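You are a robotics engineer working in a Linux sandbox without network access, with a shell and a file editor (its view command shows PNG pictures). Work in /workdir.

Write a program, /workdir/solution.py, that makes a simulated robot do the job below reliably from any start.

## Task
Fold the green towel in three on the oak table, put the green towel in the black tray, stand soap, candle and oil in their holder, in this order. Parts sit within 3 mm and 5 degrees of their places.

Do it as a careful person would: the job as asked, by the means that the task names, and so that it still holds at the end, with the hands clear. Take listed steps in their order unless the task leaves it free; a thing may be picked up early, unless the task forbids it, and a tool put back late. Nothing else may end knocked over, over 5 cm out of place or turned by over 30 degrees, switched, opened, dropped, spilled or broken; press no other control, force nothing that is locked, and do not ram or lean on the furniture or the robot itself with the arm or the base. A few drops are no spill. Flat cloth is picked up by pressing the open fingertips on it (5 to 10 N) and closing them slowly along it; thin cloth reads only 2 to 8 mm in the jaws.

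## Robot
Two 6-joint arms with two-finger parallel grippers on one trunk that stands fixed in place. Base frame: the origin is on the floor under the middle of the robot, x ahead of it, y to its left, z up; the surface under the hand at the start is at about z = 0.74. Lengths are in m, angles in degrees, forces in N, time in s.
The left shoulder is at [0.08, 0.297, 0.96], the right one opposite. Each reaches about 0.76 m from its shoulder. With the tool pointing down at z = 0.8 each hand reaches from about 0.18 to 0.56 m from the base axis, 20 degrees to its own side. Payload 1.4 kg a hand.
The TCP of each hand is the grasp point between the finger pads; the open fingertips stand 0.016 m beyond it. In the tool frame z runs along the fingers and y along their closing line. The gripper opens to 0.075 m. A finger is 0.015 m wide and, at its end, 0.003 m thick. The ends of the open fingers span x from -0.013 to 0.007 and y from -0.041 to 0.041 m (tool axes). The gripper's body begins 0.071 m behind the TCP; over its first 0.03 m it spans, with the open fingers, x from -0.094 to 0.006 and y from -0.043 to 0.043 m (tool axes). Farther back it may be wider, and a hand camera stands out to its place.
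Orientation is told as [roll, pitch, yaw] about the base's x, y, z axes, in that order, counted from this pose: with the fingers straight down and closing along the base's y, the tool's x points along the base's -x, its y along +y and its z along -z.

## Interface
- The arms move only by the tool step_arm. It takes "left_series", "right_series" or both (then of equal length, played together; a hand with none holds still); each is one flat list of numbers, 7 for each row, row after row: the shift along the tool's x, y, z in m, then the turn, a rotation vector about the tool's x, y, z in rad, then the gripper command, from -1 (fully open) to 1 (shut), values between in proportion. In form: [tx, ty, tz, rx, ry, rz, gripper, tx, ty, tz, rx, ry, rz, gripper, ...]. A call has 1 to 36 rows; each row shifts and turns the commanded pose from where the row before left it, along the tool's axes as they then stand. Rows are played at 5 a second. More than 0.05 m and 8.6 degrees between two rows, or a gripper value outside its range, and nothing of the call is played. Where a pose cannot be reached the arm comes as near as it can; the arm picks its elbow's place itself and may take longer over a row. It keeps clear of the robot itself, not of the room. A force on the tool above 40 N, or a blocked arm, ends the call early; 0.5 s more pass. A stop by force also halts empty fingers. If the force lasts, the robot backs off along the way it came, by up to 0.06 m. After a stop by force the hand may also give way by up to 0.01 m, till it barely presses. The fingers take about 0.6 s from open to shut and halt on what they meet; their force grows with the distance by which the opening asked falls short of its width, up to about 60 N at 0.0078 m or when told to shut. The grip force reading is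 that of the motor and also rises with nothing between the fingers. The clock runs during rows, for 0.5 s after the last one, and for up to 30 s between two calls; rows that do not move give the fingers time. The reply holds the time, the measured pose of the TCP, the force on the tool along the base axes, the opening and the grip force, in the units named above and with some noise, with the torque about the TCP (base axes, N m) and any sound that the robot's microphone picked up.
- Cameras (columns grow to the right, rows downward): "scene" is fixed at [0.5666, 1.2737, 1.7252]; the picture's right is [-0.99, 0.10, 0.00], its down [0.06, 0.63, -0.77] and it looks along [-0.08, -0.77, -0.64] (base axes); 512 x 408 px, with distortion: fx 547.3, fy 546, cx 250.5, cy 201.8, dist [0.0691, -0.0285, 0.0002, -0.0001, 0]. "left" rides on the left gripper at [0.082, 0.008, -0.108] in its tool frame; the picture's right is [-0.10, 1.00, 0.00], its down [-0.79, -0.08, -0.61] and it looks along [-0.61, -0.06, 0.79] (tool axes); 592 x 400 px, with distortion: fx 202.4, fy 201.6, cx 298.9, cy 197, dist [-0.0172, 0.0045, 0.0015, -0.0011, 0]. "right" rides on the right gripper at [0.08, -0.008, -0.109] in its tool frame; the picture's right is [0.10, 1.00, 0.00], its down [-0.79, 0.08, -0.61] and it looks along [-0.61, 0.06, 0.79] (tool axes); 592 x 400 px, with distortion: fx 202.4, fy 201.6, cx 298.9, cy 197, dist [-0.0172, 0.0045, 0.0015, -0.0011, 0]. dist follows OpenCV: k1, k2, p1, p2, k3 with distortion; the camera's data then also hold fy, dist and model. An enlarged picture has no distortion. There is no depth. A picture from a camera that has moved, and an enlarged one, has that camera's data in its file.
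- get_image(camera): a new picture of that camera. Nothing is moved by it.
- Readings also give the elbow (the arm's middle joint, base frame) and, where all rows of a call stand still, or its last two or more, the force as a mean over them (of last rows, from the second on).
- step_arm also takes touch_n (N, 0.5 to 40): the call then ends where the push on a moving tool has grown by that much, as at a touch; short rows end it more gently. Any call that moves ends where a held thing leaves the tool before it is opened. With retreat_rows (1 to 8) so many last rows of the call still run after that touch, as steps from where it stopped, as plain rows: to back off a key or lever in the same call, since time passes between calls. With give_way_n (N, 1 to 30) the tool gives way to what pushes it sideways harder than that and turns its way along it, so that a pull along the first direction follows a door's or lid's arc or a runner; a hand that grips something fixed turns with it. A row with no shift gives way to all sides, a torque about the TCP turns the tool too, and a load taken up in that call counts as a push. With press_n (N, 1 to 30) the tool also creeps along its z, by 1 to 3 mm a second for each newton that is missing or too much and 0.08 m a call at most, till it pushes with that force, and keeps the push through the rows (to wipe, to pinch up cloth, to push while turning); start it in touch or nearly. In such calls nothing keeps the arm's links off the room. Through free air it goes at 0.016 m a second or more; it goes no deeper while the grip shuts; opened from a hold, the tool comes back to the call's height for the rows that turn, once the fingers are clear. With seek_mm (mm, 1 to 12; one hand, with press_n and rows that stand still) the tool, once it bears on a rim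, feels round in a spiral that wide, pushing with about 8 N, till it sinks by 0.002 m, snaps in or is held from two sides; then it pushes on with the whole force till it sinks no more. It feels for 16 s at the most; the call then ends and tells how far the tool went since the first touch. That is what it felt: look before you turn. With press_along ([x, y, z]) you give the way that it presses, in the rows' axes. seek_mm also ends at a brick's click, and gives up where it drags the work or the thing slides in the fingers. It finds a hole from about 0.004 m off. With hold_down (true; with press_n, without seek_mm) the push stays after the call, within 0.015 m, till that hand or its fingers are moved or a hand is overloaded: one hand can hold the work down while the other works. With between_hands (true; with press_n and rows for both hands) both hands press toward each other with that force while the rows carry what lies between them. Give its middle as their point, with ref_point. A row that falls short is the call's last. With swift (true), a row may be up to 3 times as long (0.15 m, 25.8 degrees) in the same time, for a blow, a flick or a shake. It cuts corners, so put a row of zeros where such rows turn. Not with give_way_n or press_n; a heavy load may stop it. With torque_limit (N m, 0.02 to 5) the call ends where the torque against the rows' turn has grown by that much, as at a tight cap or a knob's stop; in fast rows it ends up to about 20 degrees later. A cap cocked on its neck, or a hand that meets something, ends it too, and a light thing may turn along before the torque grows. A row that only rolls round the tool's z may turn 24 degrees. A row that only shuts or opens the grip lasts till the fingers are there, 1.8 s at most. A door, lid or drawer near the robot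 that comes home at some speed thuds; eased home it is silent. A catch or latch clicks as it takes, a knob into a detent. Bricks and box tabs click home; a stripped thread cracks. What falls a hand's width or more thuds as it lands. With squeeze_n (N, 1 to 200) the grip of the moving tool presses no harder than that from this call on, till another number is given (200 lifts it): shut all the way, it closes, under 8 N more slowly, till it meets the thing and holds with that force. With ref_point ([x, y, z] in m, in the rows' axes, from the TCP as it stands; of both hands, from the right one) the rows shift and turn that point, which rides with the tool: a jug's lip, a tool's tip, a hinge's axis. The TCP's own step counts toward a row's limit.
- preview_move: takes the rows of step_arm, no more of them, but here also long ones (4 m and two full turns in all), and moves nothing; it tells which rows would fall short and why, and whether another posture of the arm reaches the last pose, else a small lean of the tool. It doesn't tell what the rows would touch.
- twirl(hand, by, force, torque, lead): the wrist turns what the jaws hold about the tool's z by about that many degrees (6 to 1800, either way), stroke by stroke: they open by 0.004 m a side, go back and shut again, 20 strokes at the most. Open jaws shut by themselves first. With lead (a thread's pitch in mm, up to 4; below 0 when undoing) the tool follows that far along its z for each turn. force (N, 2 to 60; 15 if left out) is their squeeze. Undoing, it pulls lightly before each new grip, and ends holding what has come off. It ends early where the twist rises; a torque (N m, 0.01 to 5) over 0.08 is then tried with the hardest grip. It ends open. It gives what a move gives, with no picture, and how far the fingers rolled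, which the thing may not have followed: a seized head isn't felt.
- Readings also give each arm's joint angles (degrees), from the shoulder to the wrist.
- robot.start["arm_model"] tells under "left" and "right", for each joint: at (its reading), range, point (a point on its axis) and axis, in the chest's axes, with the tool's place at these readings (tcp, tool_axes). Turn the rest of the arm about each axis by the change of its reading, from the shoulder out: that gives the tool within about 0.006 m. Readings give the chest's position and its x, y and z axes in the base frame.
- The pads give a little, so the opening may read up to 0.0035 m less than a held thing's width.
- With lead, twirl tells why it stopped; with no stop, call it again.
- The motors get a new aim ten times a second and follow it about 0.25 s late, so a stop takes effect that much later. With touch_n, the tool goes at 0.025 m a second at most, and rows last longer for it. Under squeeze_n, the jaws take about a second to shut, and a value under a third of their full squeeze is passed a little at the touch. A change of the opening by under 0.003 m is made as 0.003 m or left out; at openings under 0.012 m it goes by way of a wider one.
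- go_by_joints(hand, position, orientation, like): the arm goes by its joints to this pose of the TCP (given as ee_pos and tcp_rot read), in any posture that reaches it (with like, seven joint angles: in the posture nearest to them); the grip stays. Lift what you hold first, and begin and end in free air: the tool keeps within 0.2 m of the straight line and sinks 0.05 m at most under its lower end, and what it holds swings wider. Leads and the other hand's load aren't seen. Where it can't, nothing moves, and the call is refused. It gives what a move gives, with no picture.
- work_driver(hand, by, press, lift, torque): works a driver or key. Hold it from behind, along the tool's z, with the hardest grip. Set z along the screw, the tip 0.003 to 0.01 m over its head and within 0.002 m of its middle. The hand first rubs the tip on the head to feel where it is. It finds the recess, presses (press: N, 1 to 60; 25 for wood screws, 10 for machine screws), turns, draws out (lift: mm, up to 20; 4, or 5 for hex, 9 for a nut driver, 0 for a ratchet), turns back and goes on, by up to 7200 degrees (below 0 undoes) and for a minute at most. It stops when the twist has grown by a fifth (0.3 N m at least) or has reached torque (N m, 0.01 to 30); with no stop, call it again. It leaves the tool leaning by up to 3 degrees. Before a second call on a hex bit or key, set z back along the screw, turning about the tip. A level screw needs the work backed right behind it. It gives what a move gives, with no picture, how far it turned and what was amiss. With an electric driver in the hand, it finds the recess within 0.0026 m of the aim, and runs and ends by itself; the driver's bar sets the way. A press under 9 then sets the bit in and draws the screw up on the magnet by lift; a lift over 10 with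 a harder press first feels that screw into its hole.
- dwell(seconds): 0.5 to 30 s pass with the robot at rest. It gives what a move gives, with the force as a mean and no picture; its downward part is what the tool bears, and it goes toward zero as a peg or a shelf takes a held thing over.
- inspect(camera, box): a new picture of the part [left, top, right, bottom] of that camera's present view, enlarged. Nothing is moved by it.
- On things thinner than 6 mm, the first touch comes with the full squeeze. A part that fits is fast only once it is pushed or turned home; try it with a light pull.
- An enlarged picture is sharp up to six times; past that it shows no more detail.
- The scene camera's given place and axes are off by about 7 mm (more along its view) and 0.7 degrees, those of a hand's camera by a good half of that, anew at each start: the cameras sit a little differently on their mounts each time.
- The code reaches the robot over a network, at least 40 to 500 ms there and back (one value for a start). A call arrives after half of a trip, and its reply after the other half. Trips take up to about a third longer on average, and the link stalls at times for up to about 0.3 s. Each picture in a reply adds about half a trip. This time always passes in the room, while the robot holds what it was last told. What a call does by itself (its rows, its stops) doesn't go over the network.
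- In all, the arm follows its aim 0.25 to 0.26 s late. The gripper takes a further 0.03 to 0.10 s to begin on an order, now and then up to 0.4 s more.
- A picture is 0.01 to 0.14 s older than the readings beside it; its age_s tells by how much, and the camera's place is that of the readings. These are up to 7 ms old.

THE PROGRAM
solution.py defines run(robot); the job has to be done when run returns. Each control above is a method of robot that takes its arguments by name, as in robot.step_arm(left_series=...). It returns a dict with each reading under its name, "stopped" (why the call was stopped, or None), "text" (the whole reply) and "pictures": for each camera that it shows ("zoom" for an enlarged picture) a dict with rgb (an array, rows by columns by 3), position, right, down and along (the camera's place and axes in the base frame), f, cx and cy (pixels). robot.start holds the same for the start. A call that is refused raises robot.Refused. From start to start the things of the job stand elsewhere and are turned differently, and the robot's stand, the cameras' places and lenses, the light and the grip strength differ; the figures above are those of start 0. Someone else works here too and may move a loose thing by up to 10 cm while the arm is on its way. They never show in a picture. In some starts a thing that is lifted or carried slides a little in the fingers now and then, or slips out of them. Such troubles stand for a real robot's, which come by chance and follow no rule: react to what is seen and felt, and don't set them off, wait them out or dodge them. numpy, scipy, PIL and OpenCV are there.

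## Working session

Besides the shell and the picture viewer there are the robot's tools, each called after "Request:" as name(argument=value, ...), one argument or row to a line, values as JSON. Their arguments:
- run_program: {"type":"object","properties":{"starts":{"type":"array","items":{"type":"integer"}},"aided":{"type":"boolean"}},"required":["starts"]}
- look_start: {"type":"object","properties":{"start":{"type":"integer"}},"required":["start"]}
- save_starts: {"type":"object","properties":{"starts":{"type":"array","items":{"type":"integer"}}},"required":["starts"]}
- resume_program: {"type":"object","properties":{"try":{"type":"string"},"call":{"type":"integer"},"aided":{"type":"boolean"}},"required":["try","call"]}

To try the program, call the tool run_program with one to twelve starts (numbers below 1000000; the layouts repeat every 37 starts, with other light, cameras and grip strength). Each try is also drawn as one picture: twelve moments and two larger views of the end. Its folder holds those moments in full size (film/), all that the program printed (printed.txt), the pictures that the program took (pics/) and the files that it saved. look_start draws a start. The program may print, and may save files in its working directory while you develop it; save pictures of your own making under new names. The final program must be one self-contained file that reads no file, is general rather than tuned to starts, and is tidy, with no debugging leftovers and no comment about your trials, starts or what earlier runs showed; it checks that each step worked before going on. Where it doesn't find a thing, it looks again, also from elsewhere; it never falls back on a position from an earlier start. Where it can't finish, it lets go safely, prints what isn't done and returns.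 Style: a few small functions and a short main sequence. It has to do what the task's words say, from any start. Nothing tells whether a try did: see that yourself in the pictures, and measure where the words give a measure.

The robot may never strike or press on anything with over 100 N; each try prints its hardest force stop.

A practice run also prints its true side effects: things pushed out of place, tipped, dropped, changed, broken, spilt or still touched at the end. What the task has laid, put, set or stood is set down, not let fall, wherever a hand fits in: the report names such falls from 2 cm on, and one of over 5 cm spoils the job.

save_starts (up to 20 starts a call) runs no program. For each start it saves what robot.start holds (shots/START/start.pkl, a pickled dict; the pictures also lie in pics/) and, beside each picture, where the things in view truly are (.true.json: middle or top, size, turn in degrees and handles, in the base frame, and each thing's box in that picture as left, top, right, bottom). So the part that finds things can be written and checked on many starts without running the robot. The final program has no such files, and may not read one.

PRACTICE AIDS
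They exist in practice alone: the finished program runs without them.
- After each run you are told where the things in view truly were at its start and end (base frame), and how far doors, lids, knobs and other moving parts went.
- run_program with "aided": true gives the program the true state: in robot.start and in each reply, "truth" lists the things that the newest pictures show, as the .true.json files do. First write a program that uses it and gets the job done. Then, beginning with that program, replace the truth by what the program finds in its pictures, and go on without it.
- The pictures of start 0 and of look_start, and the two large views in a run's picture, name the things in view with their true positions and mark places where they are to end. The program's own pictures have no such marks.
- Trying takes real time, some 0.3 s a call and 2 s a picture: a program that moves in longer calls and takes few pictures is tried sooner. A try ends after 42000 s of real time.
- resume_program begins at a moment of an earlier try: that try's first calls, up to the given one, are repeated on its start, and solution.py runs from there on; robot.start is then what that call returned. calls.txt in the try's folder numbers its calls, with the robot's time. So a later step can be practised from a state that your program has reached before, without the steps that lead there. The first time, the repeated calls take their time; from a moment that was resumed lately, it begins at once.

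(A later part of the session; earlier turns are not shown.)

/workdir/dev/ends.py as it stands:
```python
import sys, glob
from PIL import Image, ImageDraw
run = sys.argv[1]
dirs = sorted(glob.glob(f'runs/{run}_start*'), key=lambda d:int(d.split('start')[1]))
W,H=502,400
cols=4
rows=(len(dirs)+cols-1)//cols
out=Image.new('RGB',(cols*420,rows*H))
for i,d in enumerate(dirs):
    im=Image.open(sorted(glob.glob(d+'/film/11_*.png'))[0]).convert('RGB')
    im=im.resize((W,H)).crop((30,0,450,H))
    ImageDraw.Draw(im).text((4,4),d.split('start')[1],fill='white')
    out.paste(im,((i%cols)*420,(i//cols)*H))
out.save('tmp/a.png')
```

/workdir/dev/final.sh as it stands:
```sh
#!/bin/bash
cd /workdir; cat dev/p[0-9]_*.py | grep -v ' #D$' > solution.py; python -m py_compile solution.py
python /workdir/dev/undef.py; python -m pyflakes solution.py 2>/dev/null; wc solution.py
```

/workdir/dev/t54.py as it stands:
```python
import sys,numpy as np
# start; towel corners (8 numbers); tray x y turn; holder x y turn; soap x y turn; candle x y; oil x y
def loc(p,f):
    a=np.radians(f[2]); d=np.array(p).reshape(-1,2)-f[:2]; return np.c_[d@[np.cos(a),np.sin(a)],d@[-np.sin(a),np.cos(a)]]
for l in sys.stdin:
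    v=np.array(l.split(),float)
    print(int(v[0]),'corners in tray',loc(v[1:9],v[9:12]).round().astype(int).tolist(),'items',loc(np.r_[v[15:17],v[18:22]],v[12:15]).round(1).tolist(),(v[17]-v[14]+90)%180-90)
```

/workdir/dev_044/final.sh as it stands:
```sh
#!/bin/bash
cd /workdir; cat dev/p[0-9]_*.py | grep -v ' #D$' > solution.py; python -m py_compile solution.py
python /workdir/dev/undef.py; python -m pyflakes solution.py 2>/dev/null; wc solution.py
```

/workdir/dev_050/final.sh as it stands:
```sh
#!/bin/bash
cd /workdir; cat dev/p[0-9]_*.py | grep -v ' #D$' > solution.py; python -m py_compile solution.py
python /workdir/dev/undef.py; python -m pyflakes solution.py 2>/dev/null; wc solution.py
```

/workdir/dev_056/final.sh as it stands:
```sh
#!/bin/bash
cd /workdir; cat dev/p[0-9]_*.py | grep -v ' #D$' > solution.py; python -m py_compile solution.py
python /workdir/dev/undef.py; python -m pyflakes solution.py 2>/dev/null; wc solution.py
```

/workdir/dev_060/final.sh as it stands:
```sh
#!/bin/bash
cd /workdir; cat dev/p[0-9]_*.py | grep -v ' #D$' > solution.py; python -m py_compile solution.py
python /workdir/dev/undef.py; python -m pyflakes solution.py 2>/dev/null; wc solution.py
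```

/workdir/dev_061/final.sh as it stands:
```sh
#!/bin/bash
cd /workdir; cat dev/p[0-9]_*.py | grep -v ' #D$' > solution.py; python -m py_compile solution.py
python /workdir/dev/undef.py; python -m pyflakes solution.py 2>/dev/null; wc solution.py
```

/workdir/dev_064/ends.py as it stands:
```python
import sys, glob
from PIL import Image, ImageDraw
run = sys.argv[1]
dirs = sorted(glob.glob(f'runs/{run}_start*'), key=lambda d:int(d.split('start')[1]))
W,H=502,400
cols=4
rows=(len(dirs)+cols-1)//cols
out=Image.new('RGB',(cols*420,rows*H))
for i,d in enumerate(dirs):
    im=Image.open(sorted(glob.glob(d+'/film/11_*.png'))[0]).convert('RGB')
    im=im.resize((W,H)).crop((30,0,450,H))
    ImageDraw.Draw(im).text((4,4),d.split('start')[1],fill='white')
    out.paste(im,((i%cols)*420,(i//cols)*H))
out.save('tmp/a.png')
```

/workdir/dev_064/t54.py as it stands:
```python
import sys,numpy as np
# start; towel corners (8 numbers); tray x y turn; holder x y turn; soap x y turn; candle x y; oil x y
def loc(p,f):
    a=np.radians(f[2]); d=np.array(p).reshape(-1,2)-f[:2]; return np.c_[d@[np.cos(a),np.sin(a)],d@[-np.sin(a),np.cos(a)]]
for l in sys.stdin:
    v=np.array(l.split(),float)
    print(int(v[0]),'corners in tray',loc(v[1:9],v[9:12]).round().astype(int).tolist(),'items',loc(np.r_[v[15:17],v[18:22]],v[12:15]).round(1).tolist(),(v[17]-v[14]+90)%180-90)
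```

```bash
cd /workdir && for s in 66 8 63; do echo == $s; grep -E "^(PLAN|tap|FAILED|RESULT|wig)|press_n': [34]," runs/080_start$s/log.txt | sed "s/, 'press_along.*//" | cut -c1-170 | head -34; done; dev/final.sh; cp solution.py solution_081.py; rm -rf dev_081; cp -r dev dev_081; grep -nE 'log\(|dump\(|shot\(|truth|open\(|pickle|#D|cell\.extra|sys\.' solution.py | head
```

```text
== 66
PLAN soap left tilt 10 0.018 0.93
  #29 t=46/41 L16 [0.338 0.449 0.796] w17.4 F[-1  0  0] {'press_n': 4
  #30 t=48/43 L7 [0.338 0.449 0.796] w17.4 F[2 2 7] {'press_n': 4
tap [ 0.5 -0.8 18.6] [-0.5 -1.1  0.5]
PLAN candle left tilt 10 0.046 0.67
  #56 t=82/76 L16 [0.3   0.4   0.803] w44.6 F[-1  0  1] {'press_n': 4
  #57 t=84/78 L7 [0.3   0.4   0.797] w44.6 F[-1  0  1] {'press_n': 4
  #58 t=87/80 L8 [0.3   0.4   0.795] w44.6 F[1 1 6] {'press_n': 4
  #59 t=89/82 L8 [0.3   0.4   0.795] w44.6 F[ 0 -1  5] {'press_n': 4
tap [ 0.6  1.2 19.3] [-0.4 -0.5  0.7]
PLAN oil left tilt 30 0.033 2.26
  #84 t=122/112 L16 [0.358 0.389 0.794] w31.7 F[-3  0  5] {'press_n': 4
  #85 t=124/114 L7 [0.358 0.389 0.794] w31.7 F[ 0 -1  8] {'press_n': 4
tap [-0.2 -0.6 18.9] [ 0.  -0.9 -0.1]
RESULT [('soap', ([1.4, 0.3]), (0.016), (-1.0)), ('candle', ([0.9, 1.3]), (0.0155), (73.0)), ('oil', ([-0.3, -0.5]), (0.016), (29.0))]
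== 8
  #21 t=55/52 L16 [0.409 0.082 0.784] w17.6 F[-1  1  7] {'press_n': 3
  #22 t=57/54 L7 [0.41  0.083 0.785] w17.6 F[-2  1  4] {'press_n': 3
FAILED a move was stopped: stopped in row 15 (left hand): the held thing left the tool; the commanded pose is now the measured one ['do_item', 'draw_holder_near', 'move']
PLAN soap left tilt 45 0.018 2.37
  #93 t=190/161 L16 [0.626 0.244 0.819] w17.6 F[-1  1  6] {'press_n': 4
  #94 t=192/163 L7 [0.626 0.244 0.819] w17.6 F[-3  1  6] {'press_n': 4
tap [-0.9 -0.8 18. ] [ 0.8 -0.7  9. ]
  #97 t=199/169 L16 [0.624 0.246 0.808] w17.6 F[-5  1  6] {'press_n': 4
  #98 t=201/171 L7 [0.624 0.246 0.809] w17.6 F[-1  1  6] {'press_n': 4
tap [-2.6  0.9 18.7] [-0.7  0.6 -1.1]
PLAN candle left tilt 45 0.046 3.58
  #125 t=247/208 L16 [0.685 0.248 0.815] w44.8 F[-6  0  6] {'press_n': 4
  #126 t=249/211 L7 [0.685 0.248 0.807] w44.8 F[-5  0  6] {'press_n': 4
  #127 t=252/214 L8 [0.685 0.248 0.807] w44.8 F[-10   0   5] {'press_n': 4
tap [ 0.2  0.5 17.3] [ 1.1  1.4 -1.1]
PLAN oil left tilt 35 0.033 2.48
  #150 t=291/246 L16 [0.653 0.3   0.812] w31.7 F[-1  0  6] {'press_n': 4
  #151 t=294/249 L7 [0.653 0.3   0.812] w31.7 F[-6  0  4] {'press_n': 4
tap [ 0.3 -0.2 18.4] [ 0.1 -0.4  8.7]
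  #156 t=303/258 L16 [0.652 0.301 0.802] w31.7 F[-7 -1  3] {'press_n': 4
  #157 t=305/260 L7 [0.652 0.301 0.803] w31.7 F[2 0 6] {'press_n': 4
tap [-3.4  1.6 15.4] [-0.4  0.8 -0.9]
RESULT [('soap', ([-0.3, -0.7]), (0.016), (0.0)), ('candle', ([0.9, 0.3]), (0.0155), (12.0)), ('oil', ([ 0.6, -0.3]), (0.016), (-10.0))]
== 63
PLAN soap left tilt 10 0.018 1.05
  #29 t=52/58 L16 [0.51 0.49 0.81] w17.5 F[-2 -1  4] {'press_n': 4
  #30 t=54/61 L7 [0.51  0.489 0.809] w17.5 F[1 0 6] {'press_n': 4
tap [-0.5 -0.2 17.8] [-0.5 -0.9 10.5]
  #34 t=62/71 L16 [0.511 0.491 0.799] w17.5 F[1 1 4] {'press_n': 4
  #35 t=64/73 L7 [0.511 0.491 0.8  ] w17.5 F[1 0 4] {'press_n': 4
tap [ 1.3  1.7 19. ] [0.2 1.  0.6]
PLAN candle left tilt 5 0.046 0.64
FAILED a move was stopped: stopped in row 8 (left hand): the held thing left the tool; the commanded pose is now the measured one ['do_item', 'stand_in_holder', 'bring', 
PLAN candle left tilt 5 0.046 0.63
  #91 t=146/162 L16 [0.524 0.428 0.799] w44.9 F[ 0 -1  5] {'press_n': 4
  #92 t=149/165 L7 [0.524 0.428 0.799] w44.9 F[3 0 7] {'press_n': 4
tap [ 0.1 -0.1 19.6] [ 0.1 -0.9  1.6]
PLAN oil left tilt 20 0.033 1.69
  #117 t=184/205 L16 [0.571 0.467 0.802] w31.6 F[-4 -2  6] {'press_n': 4
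  #118 t=187/208 L7 [0.571 0.467 0.802] w31.6 F[-1  0  5] {'press_n': 4
tap [-1.1 -0.1 18. ] [-0.4 -0.2 -0.6]
RESULT [('soap', ([ 0.5, -0.6]), (0.016), (-1.0)), ('candle', ([ 0.2, -0.1]), (0.0155), (81.0)), ('oil', ([ 0.1, -0.6]), (0.016), (-41.0))]
  2349  14571 113650 solution.py
225:                "towel": lambda: (h > 38) & (h < 170) & (np.log(cv2.merge(self.smooth) + 0.02) @ [-0.62, 1, -0.38] > 0.06),
2078:    old, new = (shown * np.minimum(np.linalg.norm(np.gradient(np.log(cv2.merge(view.smooth) + 0.05), axis=(0, 1)), axis=(0, 3)), 0.12)
```

Request:
run_program(
  starts=[2060,2061,2062,2063,2064,2065,2066,2067,2068,2069,2070,2071],
)

```text
start 2060: the program ran to its end; ended at 772 s after 346 calls; force stops 0; side effects: none; picture: runs/081_start2060/film.png
truly, at the start (base frame, m): green towel middle [0.556, -0.229, 0.77], its own corners [[0.508, -0.111, 0.745], [0.586, -0.183, 0.743], [0.615, -0.359, 0.743], [0.601, -0.186, 0.743]], 18% lying open; guest tray top [0.46, -0.55, 0.745], turned -106.0 degrees; stone holder middle [0.65, 0.079, 0.755], turned -125.0 degrees; guest soap middle [0.316, 0.167, 0.77], turned -110.0 degrees; votive candle middle [0.46, 0.071, 0.767], turned 149.0 degrees; bath oil middle [0.46, 0.278, 0.782], turned 73.0 degrees; black pebble middle [0.41, 0.631, 0.748], turned -93.0 degrees; red pebble middle [0.495, 0.638, 0.749], turned -95.0 degrees; black tray middle [0.46, -0.55, 0.751], turned -106.0 degrees; grey pebble middle [0.411, 0.774, 0.749], turned -86.0 degrees
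truly, at the end (base frame, m): green towel middle [0.464, -0.534, 0.755], its own corners [[0.584, -0.642, 0.753], [0.304, -0.547, 0.755], [0.37, -0.411, 0.775], [0.635, -0.54, 0.773]], 36% lying open; oak table top [0.585, -0.23, 0.74], turned 90.0 degrees; guest tray top [0.459, -0.55, 0.745], turned -106.0 degrees; stone holder middle [0.617, 0.096, 0.755], turned -139.0 degrees; guest soap middle [0.64, 0.07, 0.786], turned -139.0 degrees; votive candle middle [0.624, 0.131, 0.783], turned 73.0 degrees; bath oil middle [0.578, 0.09, 0.798], turned 53.0 degrees
Trouble: the soap has slid in the fingers

start 2061: the program ran to its end; ended at 723 s after 415 calls; force stops 0; side effects: none; picture: runs/081_start2061/film.png
truly, at the start (base frame, m): green towel middle [0.476, -0.023, 0.763], its own corners [[0.377, 0.067, 0.749], [0.475, 0.031, 0.744], [0.567, -0.144, 0.743], [0.505, 0.032, 0.743]], 25% lying open; oak table top [0.485, -0.03, 0.74], turned 90.0 degrees; guest tray top [0.454, -0.39, 0.745], turned -109.0 degrees; stone holder middle [0.53, 0.456, 0.755], turned 40.0 degrees; guest soap middle [0.304, 0.257, 0.77], turned 95.0 degrees; votive candle middle [0.456, 0.267, 0.767], turned 12.0 degrees; bath oil middle [0.391, 0.318, 0.782], turned 170.0 degrees; black tray middle [0.454, -0.39, 0.751], turned -109.0 degrees
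truly, at the end (base frame, m): green towel middle [0.452, -0.387, 0.754], its own corners [[0.335, -0.28, 0.757], [0.611, -0.387, 0.753], [0.59, -0.498, 0.759], [0.301, -0.427, 0.768]], 37% lying open; oak table top [0.485, -0.03, 0.74], turned 90.0 degrees; guest tray top [0.454, -0.39, 0.745], turned -109.0 degrees; stone holder middle [0.531, 0.456, 0.755], turned 40.0 degrees; guest soap middle [0.508, 0.483, 0.786], turned -140.0 degrees; votive candle middle [0.523, 0.423, 0.783], turned 96.0 degrees; bath oil middle [0.569, 0.461, 0.798], turned 172.0 degrees
Trouble: the soap has slid in the fingers
Trouble: the oil has slid in the fingers
Trouble: the oil has slid in the fingers
Trouble: the oil has slid in the fingers
Trouble: the oil has slid in the fingers

start 2062: the program ran to its end; ended at 551 s after 288 calls; force stops 0; side effects: none; picture: runs/081_start2062/film.png
truly, at the start (base frame, m): green towel middle [0.538, -0.196, 0.767], its own corners [[0.48, -0.08, 0.751], [0.565, -0.143, 0.743], [0.603, -0.332, 0.743], [0.598, -0.142, 0.743]], 20% lying open; oak table top [0.535, -0.18, 0.74], turned 90.0 degrees; guest tray top [0.43, -0.54, 0.745], turned -103.0 degrees; stone holder middle [0.566, 0.143, 0.755], turned 157.0 degrees; guest soap middle [0.295, 0.076, 0.77], turned 9.0 degrees; votive candle middle [0.412, 0.205, 0.767], turned -159.0 degrees; bath oil middle [0.523, 0.269, 0.782], turned 99.0 degrees; black pebble middle [0.36, 0.681, 0.748], turned -93.0 degrees; red pebble middle [0.445, 0.688, 0.749], turned -95.0 degrees; candle cup middle [0.53, 0.68, 0.746], turned 90.0 degrees; grey pebble middle [0.361, 0.824, 0.749], turned -86.0 degrees
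truly, at the end (base frame, m): green towel middle [0.434, -0.524, 0.754], its own corners [[0.568, -0.616, 0.753], [0.278, -0.557, 0.758], [0.332, -0.408, 0.778], [0.605, -0.503, 0.748]], 36% lying open; oak table top [0.535, -0.18, 0.74], turned 90.0 degrees; guest tray top [0.43, -0.54, 0.745], turned -103.0 degrees; stone holder middle [0.566, 0.143, 0.755], turned 157.0 degrees; guest soap middle [0.552, 0.11, 0.786], turned -23.0 degrees; votive candle middle [0.6, 0.152, 0.783], turned -170.0 degrees; bath oil middle [0.543, 0.174, 0.798], turned 38.0 degrees
Trouble: the oil has slid in the fingers

start 2063: the program ran to its end; ended at 447 s after 243 calls; force stops 0; side effects: none; picture: runs/081_start2063/film.png
truly, at the start (base frame, m): green towel middle [0.514, -0.077, 0.768], its own corners [[0.439, 0.024, 0.748], [0.53, -0.015, 0.743], [0.614, -0.188, 0.743], [0.525, -0.015, 0.761]], 18% lying open; guest tray top [0.5, -0.436, 0.745], turned -100.0 degrees; stone holder middle [0.47, 0.228, 0.755], turned 43.0 degrees; guest soap middle [0.278, 0.403, 0.77], turned -136.0 degrees; votive candle middle [0.387, 0.372, 0.767], turned -126.0 degrees; bath oil middle [0.314, 0.278, 0.782], turned 146.0 degrees
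truly, at the end (base frame, m): green towel middle [0.504, -0.427, 0.754], its own corners [[0.627, -0.523, 0.754], [0.34, -0.458, 0.755], [0.399, -0.319, 0.775], [0.68, -0.413, 0.764]], 36% lying open; oak table top [0.535, -0.08, 0.74], turned 90.0 degrees; guest tray top [0.5, -0.436, 0.745], turned -100.0 degrees; stone holder middle [0.47, 0.228, 0.755], turned 43.0 degrees; guest soap middle [0.446, 0.254, 0.786], turned -137.0 degrees; votive candle middle [0.464, 0.193, 0.783], turned -161.0 degrees; bath oil middle [0.507, 0.236, 0.798], turned 170.0 degrees

start 2064: the program ran to its end; ended at 501 s after 244 calls; force stops 0; side effects: none; picture: runs/081_start2064/film.png
truly, at the start (base frame, m): green towel middle [0.433, 0.174, 0.769], its own corners [[0.34, 0.258, 0.748], [0.43, 0.236, 0.743], [0.551, 0.085, 0.743], [0.46, 0.244, 0.743]], 18% lying open; oak table top [0.485, 0.17, 0.74], turned 90.0 degrees; guest tray top [0.375, -0.187, 0.745], turned -68.0 degrees; stone holder middle [0.33, 0.415, 0.755], turned -9.0 degrees; guest soap middle [0.407, 0.639, 0.77], turned -24.0 degrees; votive candle middle [0.483, 0.529, 0.767], turned 58.0 degrees; bath oil middle [0.52, 0.645, 0.782], turned 152.0 degrees; black tray middle [0.375, -0.187, 0.751], turned -68.0 degrees
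truly, at the end (base frame, m): green towel middle [0.395, -0.189, 0.756], its own corners [[0.237, -0.189, 0.775], [0.491, -0.087, 0.77], [0.581, -0.184, 0.765], [0.31, -0.299, 0.764]], 35% lying open; oak table top [0.485, 0.17, 0.74], turned 90.0 degrees; guest tray top [0.375, -0.187, 0.745], turned -68.0 degrees; stone holder middle [0.33, 0.415, 0.755], turned -9.0 degrees; guest soap middle [0.336, 0.45, 0.786], turned -10.0 degrees; votive candle middle [0.299, 0.399, 0.783], turned -28.0 degrees; bath oil middle [0.359, 0.389, 0.798], turned -165.0 degrees

start 2065: the program ran to its end; ended at 432 s after 247 calls; force stops 0; side effects: none; picture: runs/081_start2065/film.png
truly, at the start (base frame, m): green towel middle [0.492, -0.033, 0.766], its own corners [[0.388, 0.033, 0.751], [0.486, 0.028, 0.743], [0.62, -0.109, 0.743], [0.486, 0.037, 0.743]], 18% lying open; oak table top [0.535, -0.08, 0.74], turned 90.0 degrees; guest tray top [0.413, -0.449, 0.745], turned -85.0 degrees; stone holder middle [0.613, 0.168, 0.755], turned -73.0 degrees; guest soap middle [0.315, 0.2, 0.77], turned -63.0 degrees; votive candle middle [0.312, 0.36, 0.767], turned 130.0 degrees; bath oil middle [0.517, 0.341, 0.782], turned -99.0 degrees; black tray middle [0.413, -0.449, 0.751], turned -85.0 degrees
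truly, at the end (base frame, m): green towel middle [0.405, -0.437, 0.754], its own corners [[0.557, -0.496, 0.753], [0.262, -0.51, 0.76], [0.272, -0.357, 0.763], [0.566, -0.374, 0.756]], 36% lying open; oak table top [0.535, -0.08, 0.74], turned 90.0 degrees; guest tray top [0.413, -0.449, 0.745], turned -85.0 degrees; stone holder middle [0.613, 0.168, 0.755], turned -73.0 degrees; guest soap middle [0.648, 0.178, 0.786], turned -73.0 degrees; votive candle middle [0.586, 0.189, 0.783], turned 176.0 degrees; bath oil middle [0.604, 0.131, 0.798], turned -127.0 degrees

start 2066: the program ran to its end; ended at 577 s after 371 calls; force stops 0; side effects: none; picture: runs/081_start2066/film.png
truly, at the start (base frame, m): green towel middle [0.412, 0.005, 0.77], its own corners [[0.304, 0.079, 0.746], [0.402, 0.066, 0.743], [0.545, -0.078, 0.743], [0.411, 0.067, 0.743]], 18% lying open; oak table top [0.485, -0.03, 0.74], turned 90.0 degrees; guest tray top [0.471, -0.303, 0.745], turned -93.0 degrees; stone holder middle [0.513, 0.393, 0.755], turned 87.0 degrees; guest soap middle [0.358, 0.105, 0.77], turned 63.0 degrees; votive candle middle [0.489, 0.193, 0.767], turned -101.0 degrees; bath oil middle [0.393, 0.398, 0.782], turned -76.0 degrees; black pebble middle [0.309, 0.831, 0.748], turned -93.0 degrees; red pebble middle [0.395, 0.838, 0.749], turned -95.0 degrees; candle cup middle [0.48, 0.83, 0.746], turned 90.0 degrees; black tray middle [0.471, -0.303, 0.751], turned -93.0 degrees; grey pebble middle [0.31, 0.974, 0.749], turned -86.0 degrees; candle cup middle [0.48, 0.91, 0.746], turned 90.0 degrees
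truly, at the end (base frame, m): green towel middle [0.47, -0.32, 0.756], its own corners [[0.332, -0.246, 0.756], [0.623, -0.267, 0.759], [0.629, -0.387, 0.765], [0.335, -0.395, 0.772]], 35% lying open; oak table top [0.485, -0.03, 0.74], turned 90.0 degrees; guest tray top [0.471, -0.303, 0.745], turned -93.0 degrees; stone holder middle [0.513, 0.393, 0.755], turned 87.0 degrees; guest soap middle [0.478, 0.395, 0.786], turned -93.0 degrees; votive candle middle [0.533, 0.364, 0.783], turned -166.0 degrees; bath oil middle [0.536, 0.424, 0.798], turned -175.0 degrees
Trouble: a move was stopped: stopped in row 9 (left hand): the held thing left the tool; the commanded pose is now the measured one
Trouble: a move was stopped: stopped in row 5 (left hand): the held thing left the tool; the commanded pose is now the measured one

start 2067: the program ran to its end; ended at 634 s after 321 calls; force stops 0; side effects: none; picture: runs/081_start2067/film.png
truly, at the start (base frame, m): green towel middle [0.469, 0.017, 0.766], its own corners [[0.355, 0.08, 0.747], [0.461, 0.075, 0.743], [0.587, -0.07, 0.748], [0.438, 0.085, 0.745]], 20% lying open; oak table top [0.585, -0.03, 0.74], turned 90.0 degrees; guest tray top [0.523, -0.398, 0.745], turned -109.0 degrees; stone holder middle [0.737, 0.377, 0.755], turned -46.0 degrees; guest soap middle [0.538, 0.193, 0.77], turned 180.0 degrees; votive candle middle [0.341, 0.378, 0.767], turned -145.0 degrees; bath oil middle [0.35, 0.297, 0.782], turned -132.0 degrees; black pebble middle [0.409, 0.831, 0.748], turned -93.0 degrees
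truly, at the end (base frame, m): green towel middle [0.526, -0.406, 0.755], its own corners [[0.413, -0.293, 0.756], [0.69, -0.402, 0.754], [0.658, -0.518, 0.777], [0.373, -0.439, 0.769]], 35% lying open; oak table top [0.585, -0.03, 0.74], turned 90.0 degrees; guest tray top [0.523, -0.398, 0.745], turned -109.0 degrees; stone holder middle [0.704, 0.378, 0.755], turned -62.0 degrees; guest soap middle [0.736, 0.394, 0.786], turned 118.0 degrees; votive candle middle [0.673, 0.394, 0.783], turned -102.0 degrees; bath oil middle [0.701, 0.339, 0.798], turned -32.0 degrees

start 2068: the program ran to its end; ended at 674 s after 413 calls; force stops 0; side effects: none; picture: runs/081_start2068/film.png
truly, at the start (base frame, m): green towel middle [0.565, -0.186, 0.767], its own corners [[0.459, -0.109, 0.751], [0.573, -0.133, 0.743], [0.669, -0.288, 0.743], [0.594, -0.134, 0.743]], 19% lying open; oak table top [0.585, -0.13, 0.74], turned 90.0 degrees; guest tray top [0.491, -0.41, 0.745], turned -82.0 degrees; stone holder middle [0.681, 0.246, 0.755], turned -51.0 degrees; guest soap middle [0.467, 0.186, 0.77], turned 133.0 degrees; votive candle middle [0.325, 0.36, 0.767], turned -93.0 degrees; bath oil middle [0.468, 0.091, 0.782], turned -100.0 degrees; black tray middle [0.491, -0.41, 0.751], turned -82.0 degrees
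truly, at the end (base frame, m): green towel middle [0.488, -0.401, 0.754], its own corners [[0.642, -0.446, 0.753], [0.348, -0.484, 0.755], [0.356, -0.332, 0.773], [0.65, -0.338, 0.766]], 36% lying open; oak table top [0.585, -0.13, 0.74], turned 90.0 degrees; guest tray top [0.491, -0.41, 0.745], turned -82.0 degrees; stone holder middle [0.648, 0.242, 0.755], turned -35.0 degrees; guest soap middle [0.669, 0.271, 0.786], turned 145.0 degrees; votive candle middle [0.614, 0.241, 0.783], turned -21.0 degrees; bath oil middle [0.665, 0.207, 0.798], turned -91.0 degrees
Trouble: the holder is not where it was
Trouble: a move was stopped: stopped in row 16 (left hand): the held thing left the tool; the commanded pose is now the measured one

start 2069: the program ran to its end; ended at 596 s after 312 calls; force stops 0; side effects: none; picture: runs/081_start2069/film.png
truly, at the start (base frame, m): green towel middle [0.496, -0.226, 0.766], its own corners [[0.381, -0.168, 0.749], [0.489, -0.171, 0.743], [0.604, -0.307, 0.75], [0.5, -0.17, 0.749]], 21% lying open; oak table top [0.585, -0.28, 0.74], turned 90.0 degrees; guest tray top [0.549, -0.621, 0.745], turned -78.0 degrees; stone holder middle [0.512, 0.023, 0.755], turned 0.0 degrees; guest soap middle [0.346, 0.041, 0.77], turned -14.0 degrees; votive candle middle [0.409, 0.149, 0.767], turned 152.0 degrees; bath oil middle [0.396, -0.034, 0.782], turned -89.0 degrees; black pebble middle [0.41, 0.581, 0.748], turned -93.0 degrees; red pebble middle [0.495, 0.588, 0.749], turned -95.0 degrees; candle cup middle [0.58, 0.58, 0.746], turned 90.0 degrees; grey pebble middle [0.411, 0.724, 0.749], turned -86.0 degrees; candle cup middle [0.58, 0.66, 0.746], turned 90.0 degrees; white pebble middle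 [0.494, 0.735, 0.748], turned -84.0 degrees
truly, at the end (base frame, m): green towel middle [0.543, -0.612, 0.756], its own corners [[0.675, -0.608, 0.748], [0.42, -0.71, 0.758], [0.392, -0.566, 0.775], [0.68, -0.502, 0.751]], 35% lying open; oak table top [0.585, -0.28, 0.74], turned 90.0 degrees; guest tray top [0.549, -0.621, 0.745], turned -78.0 degrees; stone holder middle [0.512, 0.023, 0.755], turned 0.0 degrees; guest soap middle [0.513, 0.058, 0.786], turned -1.0 degrees; votive candle middle [0.483, 0.002, 0.783], turned -161.0 degrees; bath oil middle [0.546, 0.002, 0.798], turned -117.0 degrees
Trouble: the candle is not where it was

start 2070: the program ran to its end; ended at 530 s after 273 calls; force stops 0; side effects: none; picture: runs/081_start2070/film.png
truly, at the start (base frame, m): green towel middle [0.516, -0.133, 0.765], its own corners [[0.417, -0.058, 0.743], [0.509, -0.08, 0.743], [0.624, -0.233, 0.744], [0.524, -0.089, 0.744]], 22% lying open; oak table top [0.535, -0.08, 0.74], turned 90.0 degrees; guest tray top [0.478, -0.409, 0.745], turned -97.0 degrees; stone holder middle [0.597, 0.225, 0.755], turned 120.0 degrees; guest soap middle [0.417, 0.339, 0.77], turned 156.0 degrees; votive candle middle [0.303, 0.415, 0.767], turned -114.0 degrees; bath oil middle [0.447, 0.077, 0.782], turned -4.0 degrees
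truly, at the end (base frame, m): green towel middle [0.477, -0.393, 0.757], its own corners [[0.621, -0.458, 0.754], [0.323, -0.443, 0.759], [0.366, -0.289, 0.767], [0.646, -0.347, 0.762]], 34% lying open; oak table top [0.535, -0.08, 0.74], turned 90.0 degrees; guest tray top [0.478, -0.409, 0.745], turned -97.0 degrees; stone holder middle [0.597, 0.225, 0.755], turned 120.0 degrees; guest soap middle [0.566, 0.208, 0.786], turned 120.0 degrees; votive candle middle [0.629, 0.211, 0.783], turned 137.0 degrees; bath oil middle [0.598, 0.263, 0.798], turned 114.0 degrees

start 2071: the program ran to its end; ended at 659 s after 370 calls; force stops 0; side effects: none; picture: runs/081_start2071/film.png
truly, at the start (base frame, m): green towel middle [0.54, 0.005, 0.768], its own corners [[0.471, 0.111, 0.746], [0.547, 0.067, 0.743], [0.608, -0.125, 0.744], [0.574, 0.048, 0.743]], 19% lying open; oak table top [0.535, 0.02, 0.74], turned 90.0 degrees; guest tray top [0.506, -0.349, 0.745], turned -85.0 degrees; stone holder middle [0.546, 0.203, 0.755], turned 82.0 degrees; guest soap middle [0.393, 0.325, 0.77], turned 94.0 degrees; votive candle middle [0.452, 0.395, 0.767], turned 136.0 degrees; bath oil middle [0.634, 0.383, 0.782], turned -65.0 degrees; black tray middle [0.506, -0.349, 0.751], turned -85.0 degrees
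truly, at the end (base frame, m): green towel middle [0.516, -0.33, 0.755], its own corners [[0.669, -0.378, 0.754], [0.374, -0.409, 0.757], [0.376, -0.262, 0.77], [0.671, -0.248, 0.765]], 36% lying open; oak table top [0.535, 0.02, 0.74], turned 90.0 degrees; guest tray top [0.506, -0.349, 0.745], turned -85.0 degrees; stone holder middle [0.546, 0.203, 0.755], turned 82.0 degrees; guest soap middle [0.511, 0.208, 0.786], turned -98.0 degrees; votive candle middle [0.563, 0.173, 0.783], turned 127.0 degrees; bath oil middle [0.571, 0.233, 0.798], turned -99.0 degrees
Trouble: the soap has slid in the fingers
Trouble: the soap has slid in the fingers
```

```bash
cd /workdir && python dev/ends.py 081 && python dev/t54.py <<EOF
2060 584 -642 304 -547 370 -411 635 -540 459 -550 -106 617 96 -139 640 70 -139 624 131 578 90
2061 335 -280 611 -387 590 -498 301 -427 454 -390 -109 531 456 40 508 483 -140 523 423 569 461
2062 568 -616 278 -557 332 -408 605 -503 430 -540 -103 566 143 157 552 110 -23 600 152 543 174
2063 627 -523 340 -458 399 -319 680 -413 500 -436 -100 470 228 43 446 254 -137 464 193 507 236
2064 237 -189 491 -87 581 -184 310 -299 375 -187 -68 330 415 -9 336 450 -10 299 399 359 389
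2065 557 -496 262 -510 272 -357 566 -374 413 -449 -85 613 168 -73 648 178 -73 586 189 604 131
2066 332 -246 623 -267 629 -387 335 -395 471 -303 -93 513 393 87 478 395 -93 533 364 536 424
2067 413 -293 690 -402 658 -518 373 -439 523 -398 -109 704 378 -62 736 394 118 673 394 701 339
2068 642 -446 348 -484 356 -332 650 -338 491 -410 -82 648 242 -35 669 271 145 614 241 665 207
2069 675 -608 420 -710 392 -566 680 -502 549 -621 -78 512 23 0 513 58 -1 483 2 546 2
2070 621 -458 323 -443 366 -289 646 -347 478 -409 -97 597 225 120 566 208 120 629 211 598 263
2071 669 -378 374 -409 376 -262 671 -248 506 -349 -85 546 203 82 511 208 -98 563 173 571 233
EOF
cmp solution.py runs/081_start2060/solution.py && echo same; grep -c "Not done" runs/081_*/printed.txt; grep -n '#' solution.py | grep -v '# ----' | head
```

```text
2060 corners in tray [[54, 146], [40, -150], [-109, -124], [-58, 166]] items [[-0.3, 34.7], [-28.2, -21.8], [33.4, -21.1]] 0.0
2061 corners in tray [[-65, -148], [-54, 147], [58, 164], [85, -133]] items [[-0.3, 35.5], [-27.3, -20.1], [32.3, -20.6]] 0.0
2062 corners in tray [[43, 152], [51, -144], [-107, -125], [-75, 162]] items [[-0.0, 35.8], [-27.8, -21.6], [33.3, -19.5]] 0.0
2063 corners in tray [[64, 140], [49, -154], [-98, -120], [-54, 173]] items [[0.2, 35.4], [-28.3, -21.5], [32.5, -19.4]] 0.0
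2064 corners in tray [[-50, -129], [-49, 145], [74, 192], [79, -102]] items [[0.5, 35.5], [-28.1, -20.7], [32.7, -21.1]] -1.0
2065 corners in tray [[59, 139], [48, -156], [-104, -132], [-61, 159]] items [[0.7, 36.4], [-28.0, -19.7], [32.8, -19.4]] 0.0
2066 corners in tray [[-50, -142], [-44, 150], [76, 162], [99, -131]] items [[0.2, 35.1], [-27.9, -21.5], [32.2, -21.3]] 0.0
2067 corners in tray [[-63, -138], [-51, 159], [70, 167], [88, -128]] items [[0.9, 35.8], [-28.7, -19.9], [33.0, -21.0]] 0.0
2068 corners in tray [[57, 145], [53, -152], [-96, -123], [-49, 167]] items [[0.6, 35.8], [-27.3, -20.3], [34.0, -18.9]] 0.0
2069 corners in tray [[13, 126], [60, -145], [-86, -142], [-89, 153]] items [[1.0, 35.0], [-29.0, -21.0], [34.0, -21.0]] -1.0
2070 corners in tray [[31, 148], [53, -150], [-105, -126], [-82, 159]] items [[0.8, 35.3], [-28.1, -20.7], [32.4, -19.9]] 0.0
2071 corners in tray [[43, 160], [48, -137], [-98, -122], [-86, 173]] items [[0.1, 35.4], [-27.3, -21.0], [33.2, -20.6]] 0.0
same
runs/081_start2060/printed.txt:0
runs/081_start2061/printed.txt:0
runs/081_start2062/printed.txt:0
runs/081_start2063/printed.txt:0
runs/081_start2064/printed.txt:0
runs/081_start2065/printed.txt:0
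runs/081_start2066/printed.txt:0
runs/081_start2067/printed.txt:0
runs/081_start2068/printed.txt:0
runs/081_start2069/printed.txt:0
runs/081_start2070/printed.txt:0
runs/081_start2071/printed.txt:0
1636:# Ways of the fingertips, as pairs of distance along the lane or the tray, and height.
```

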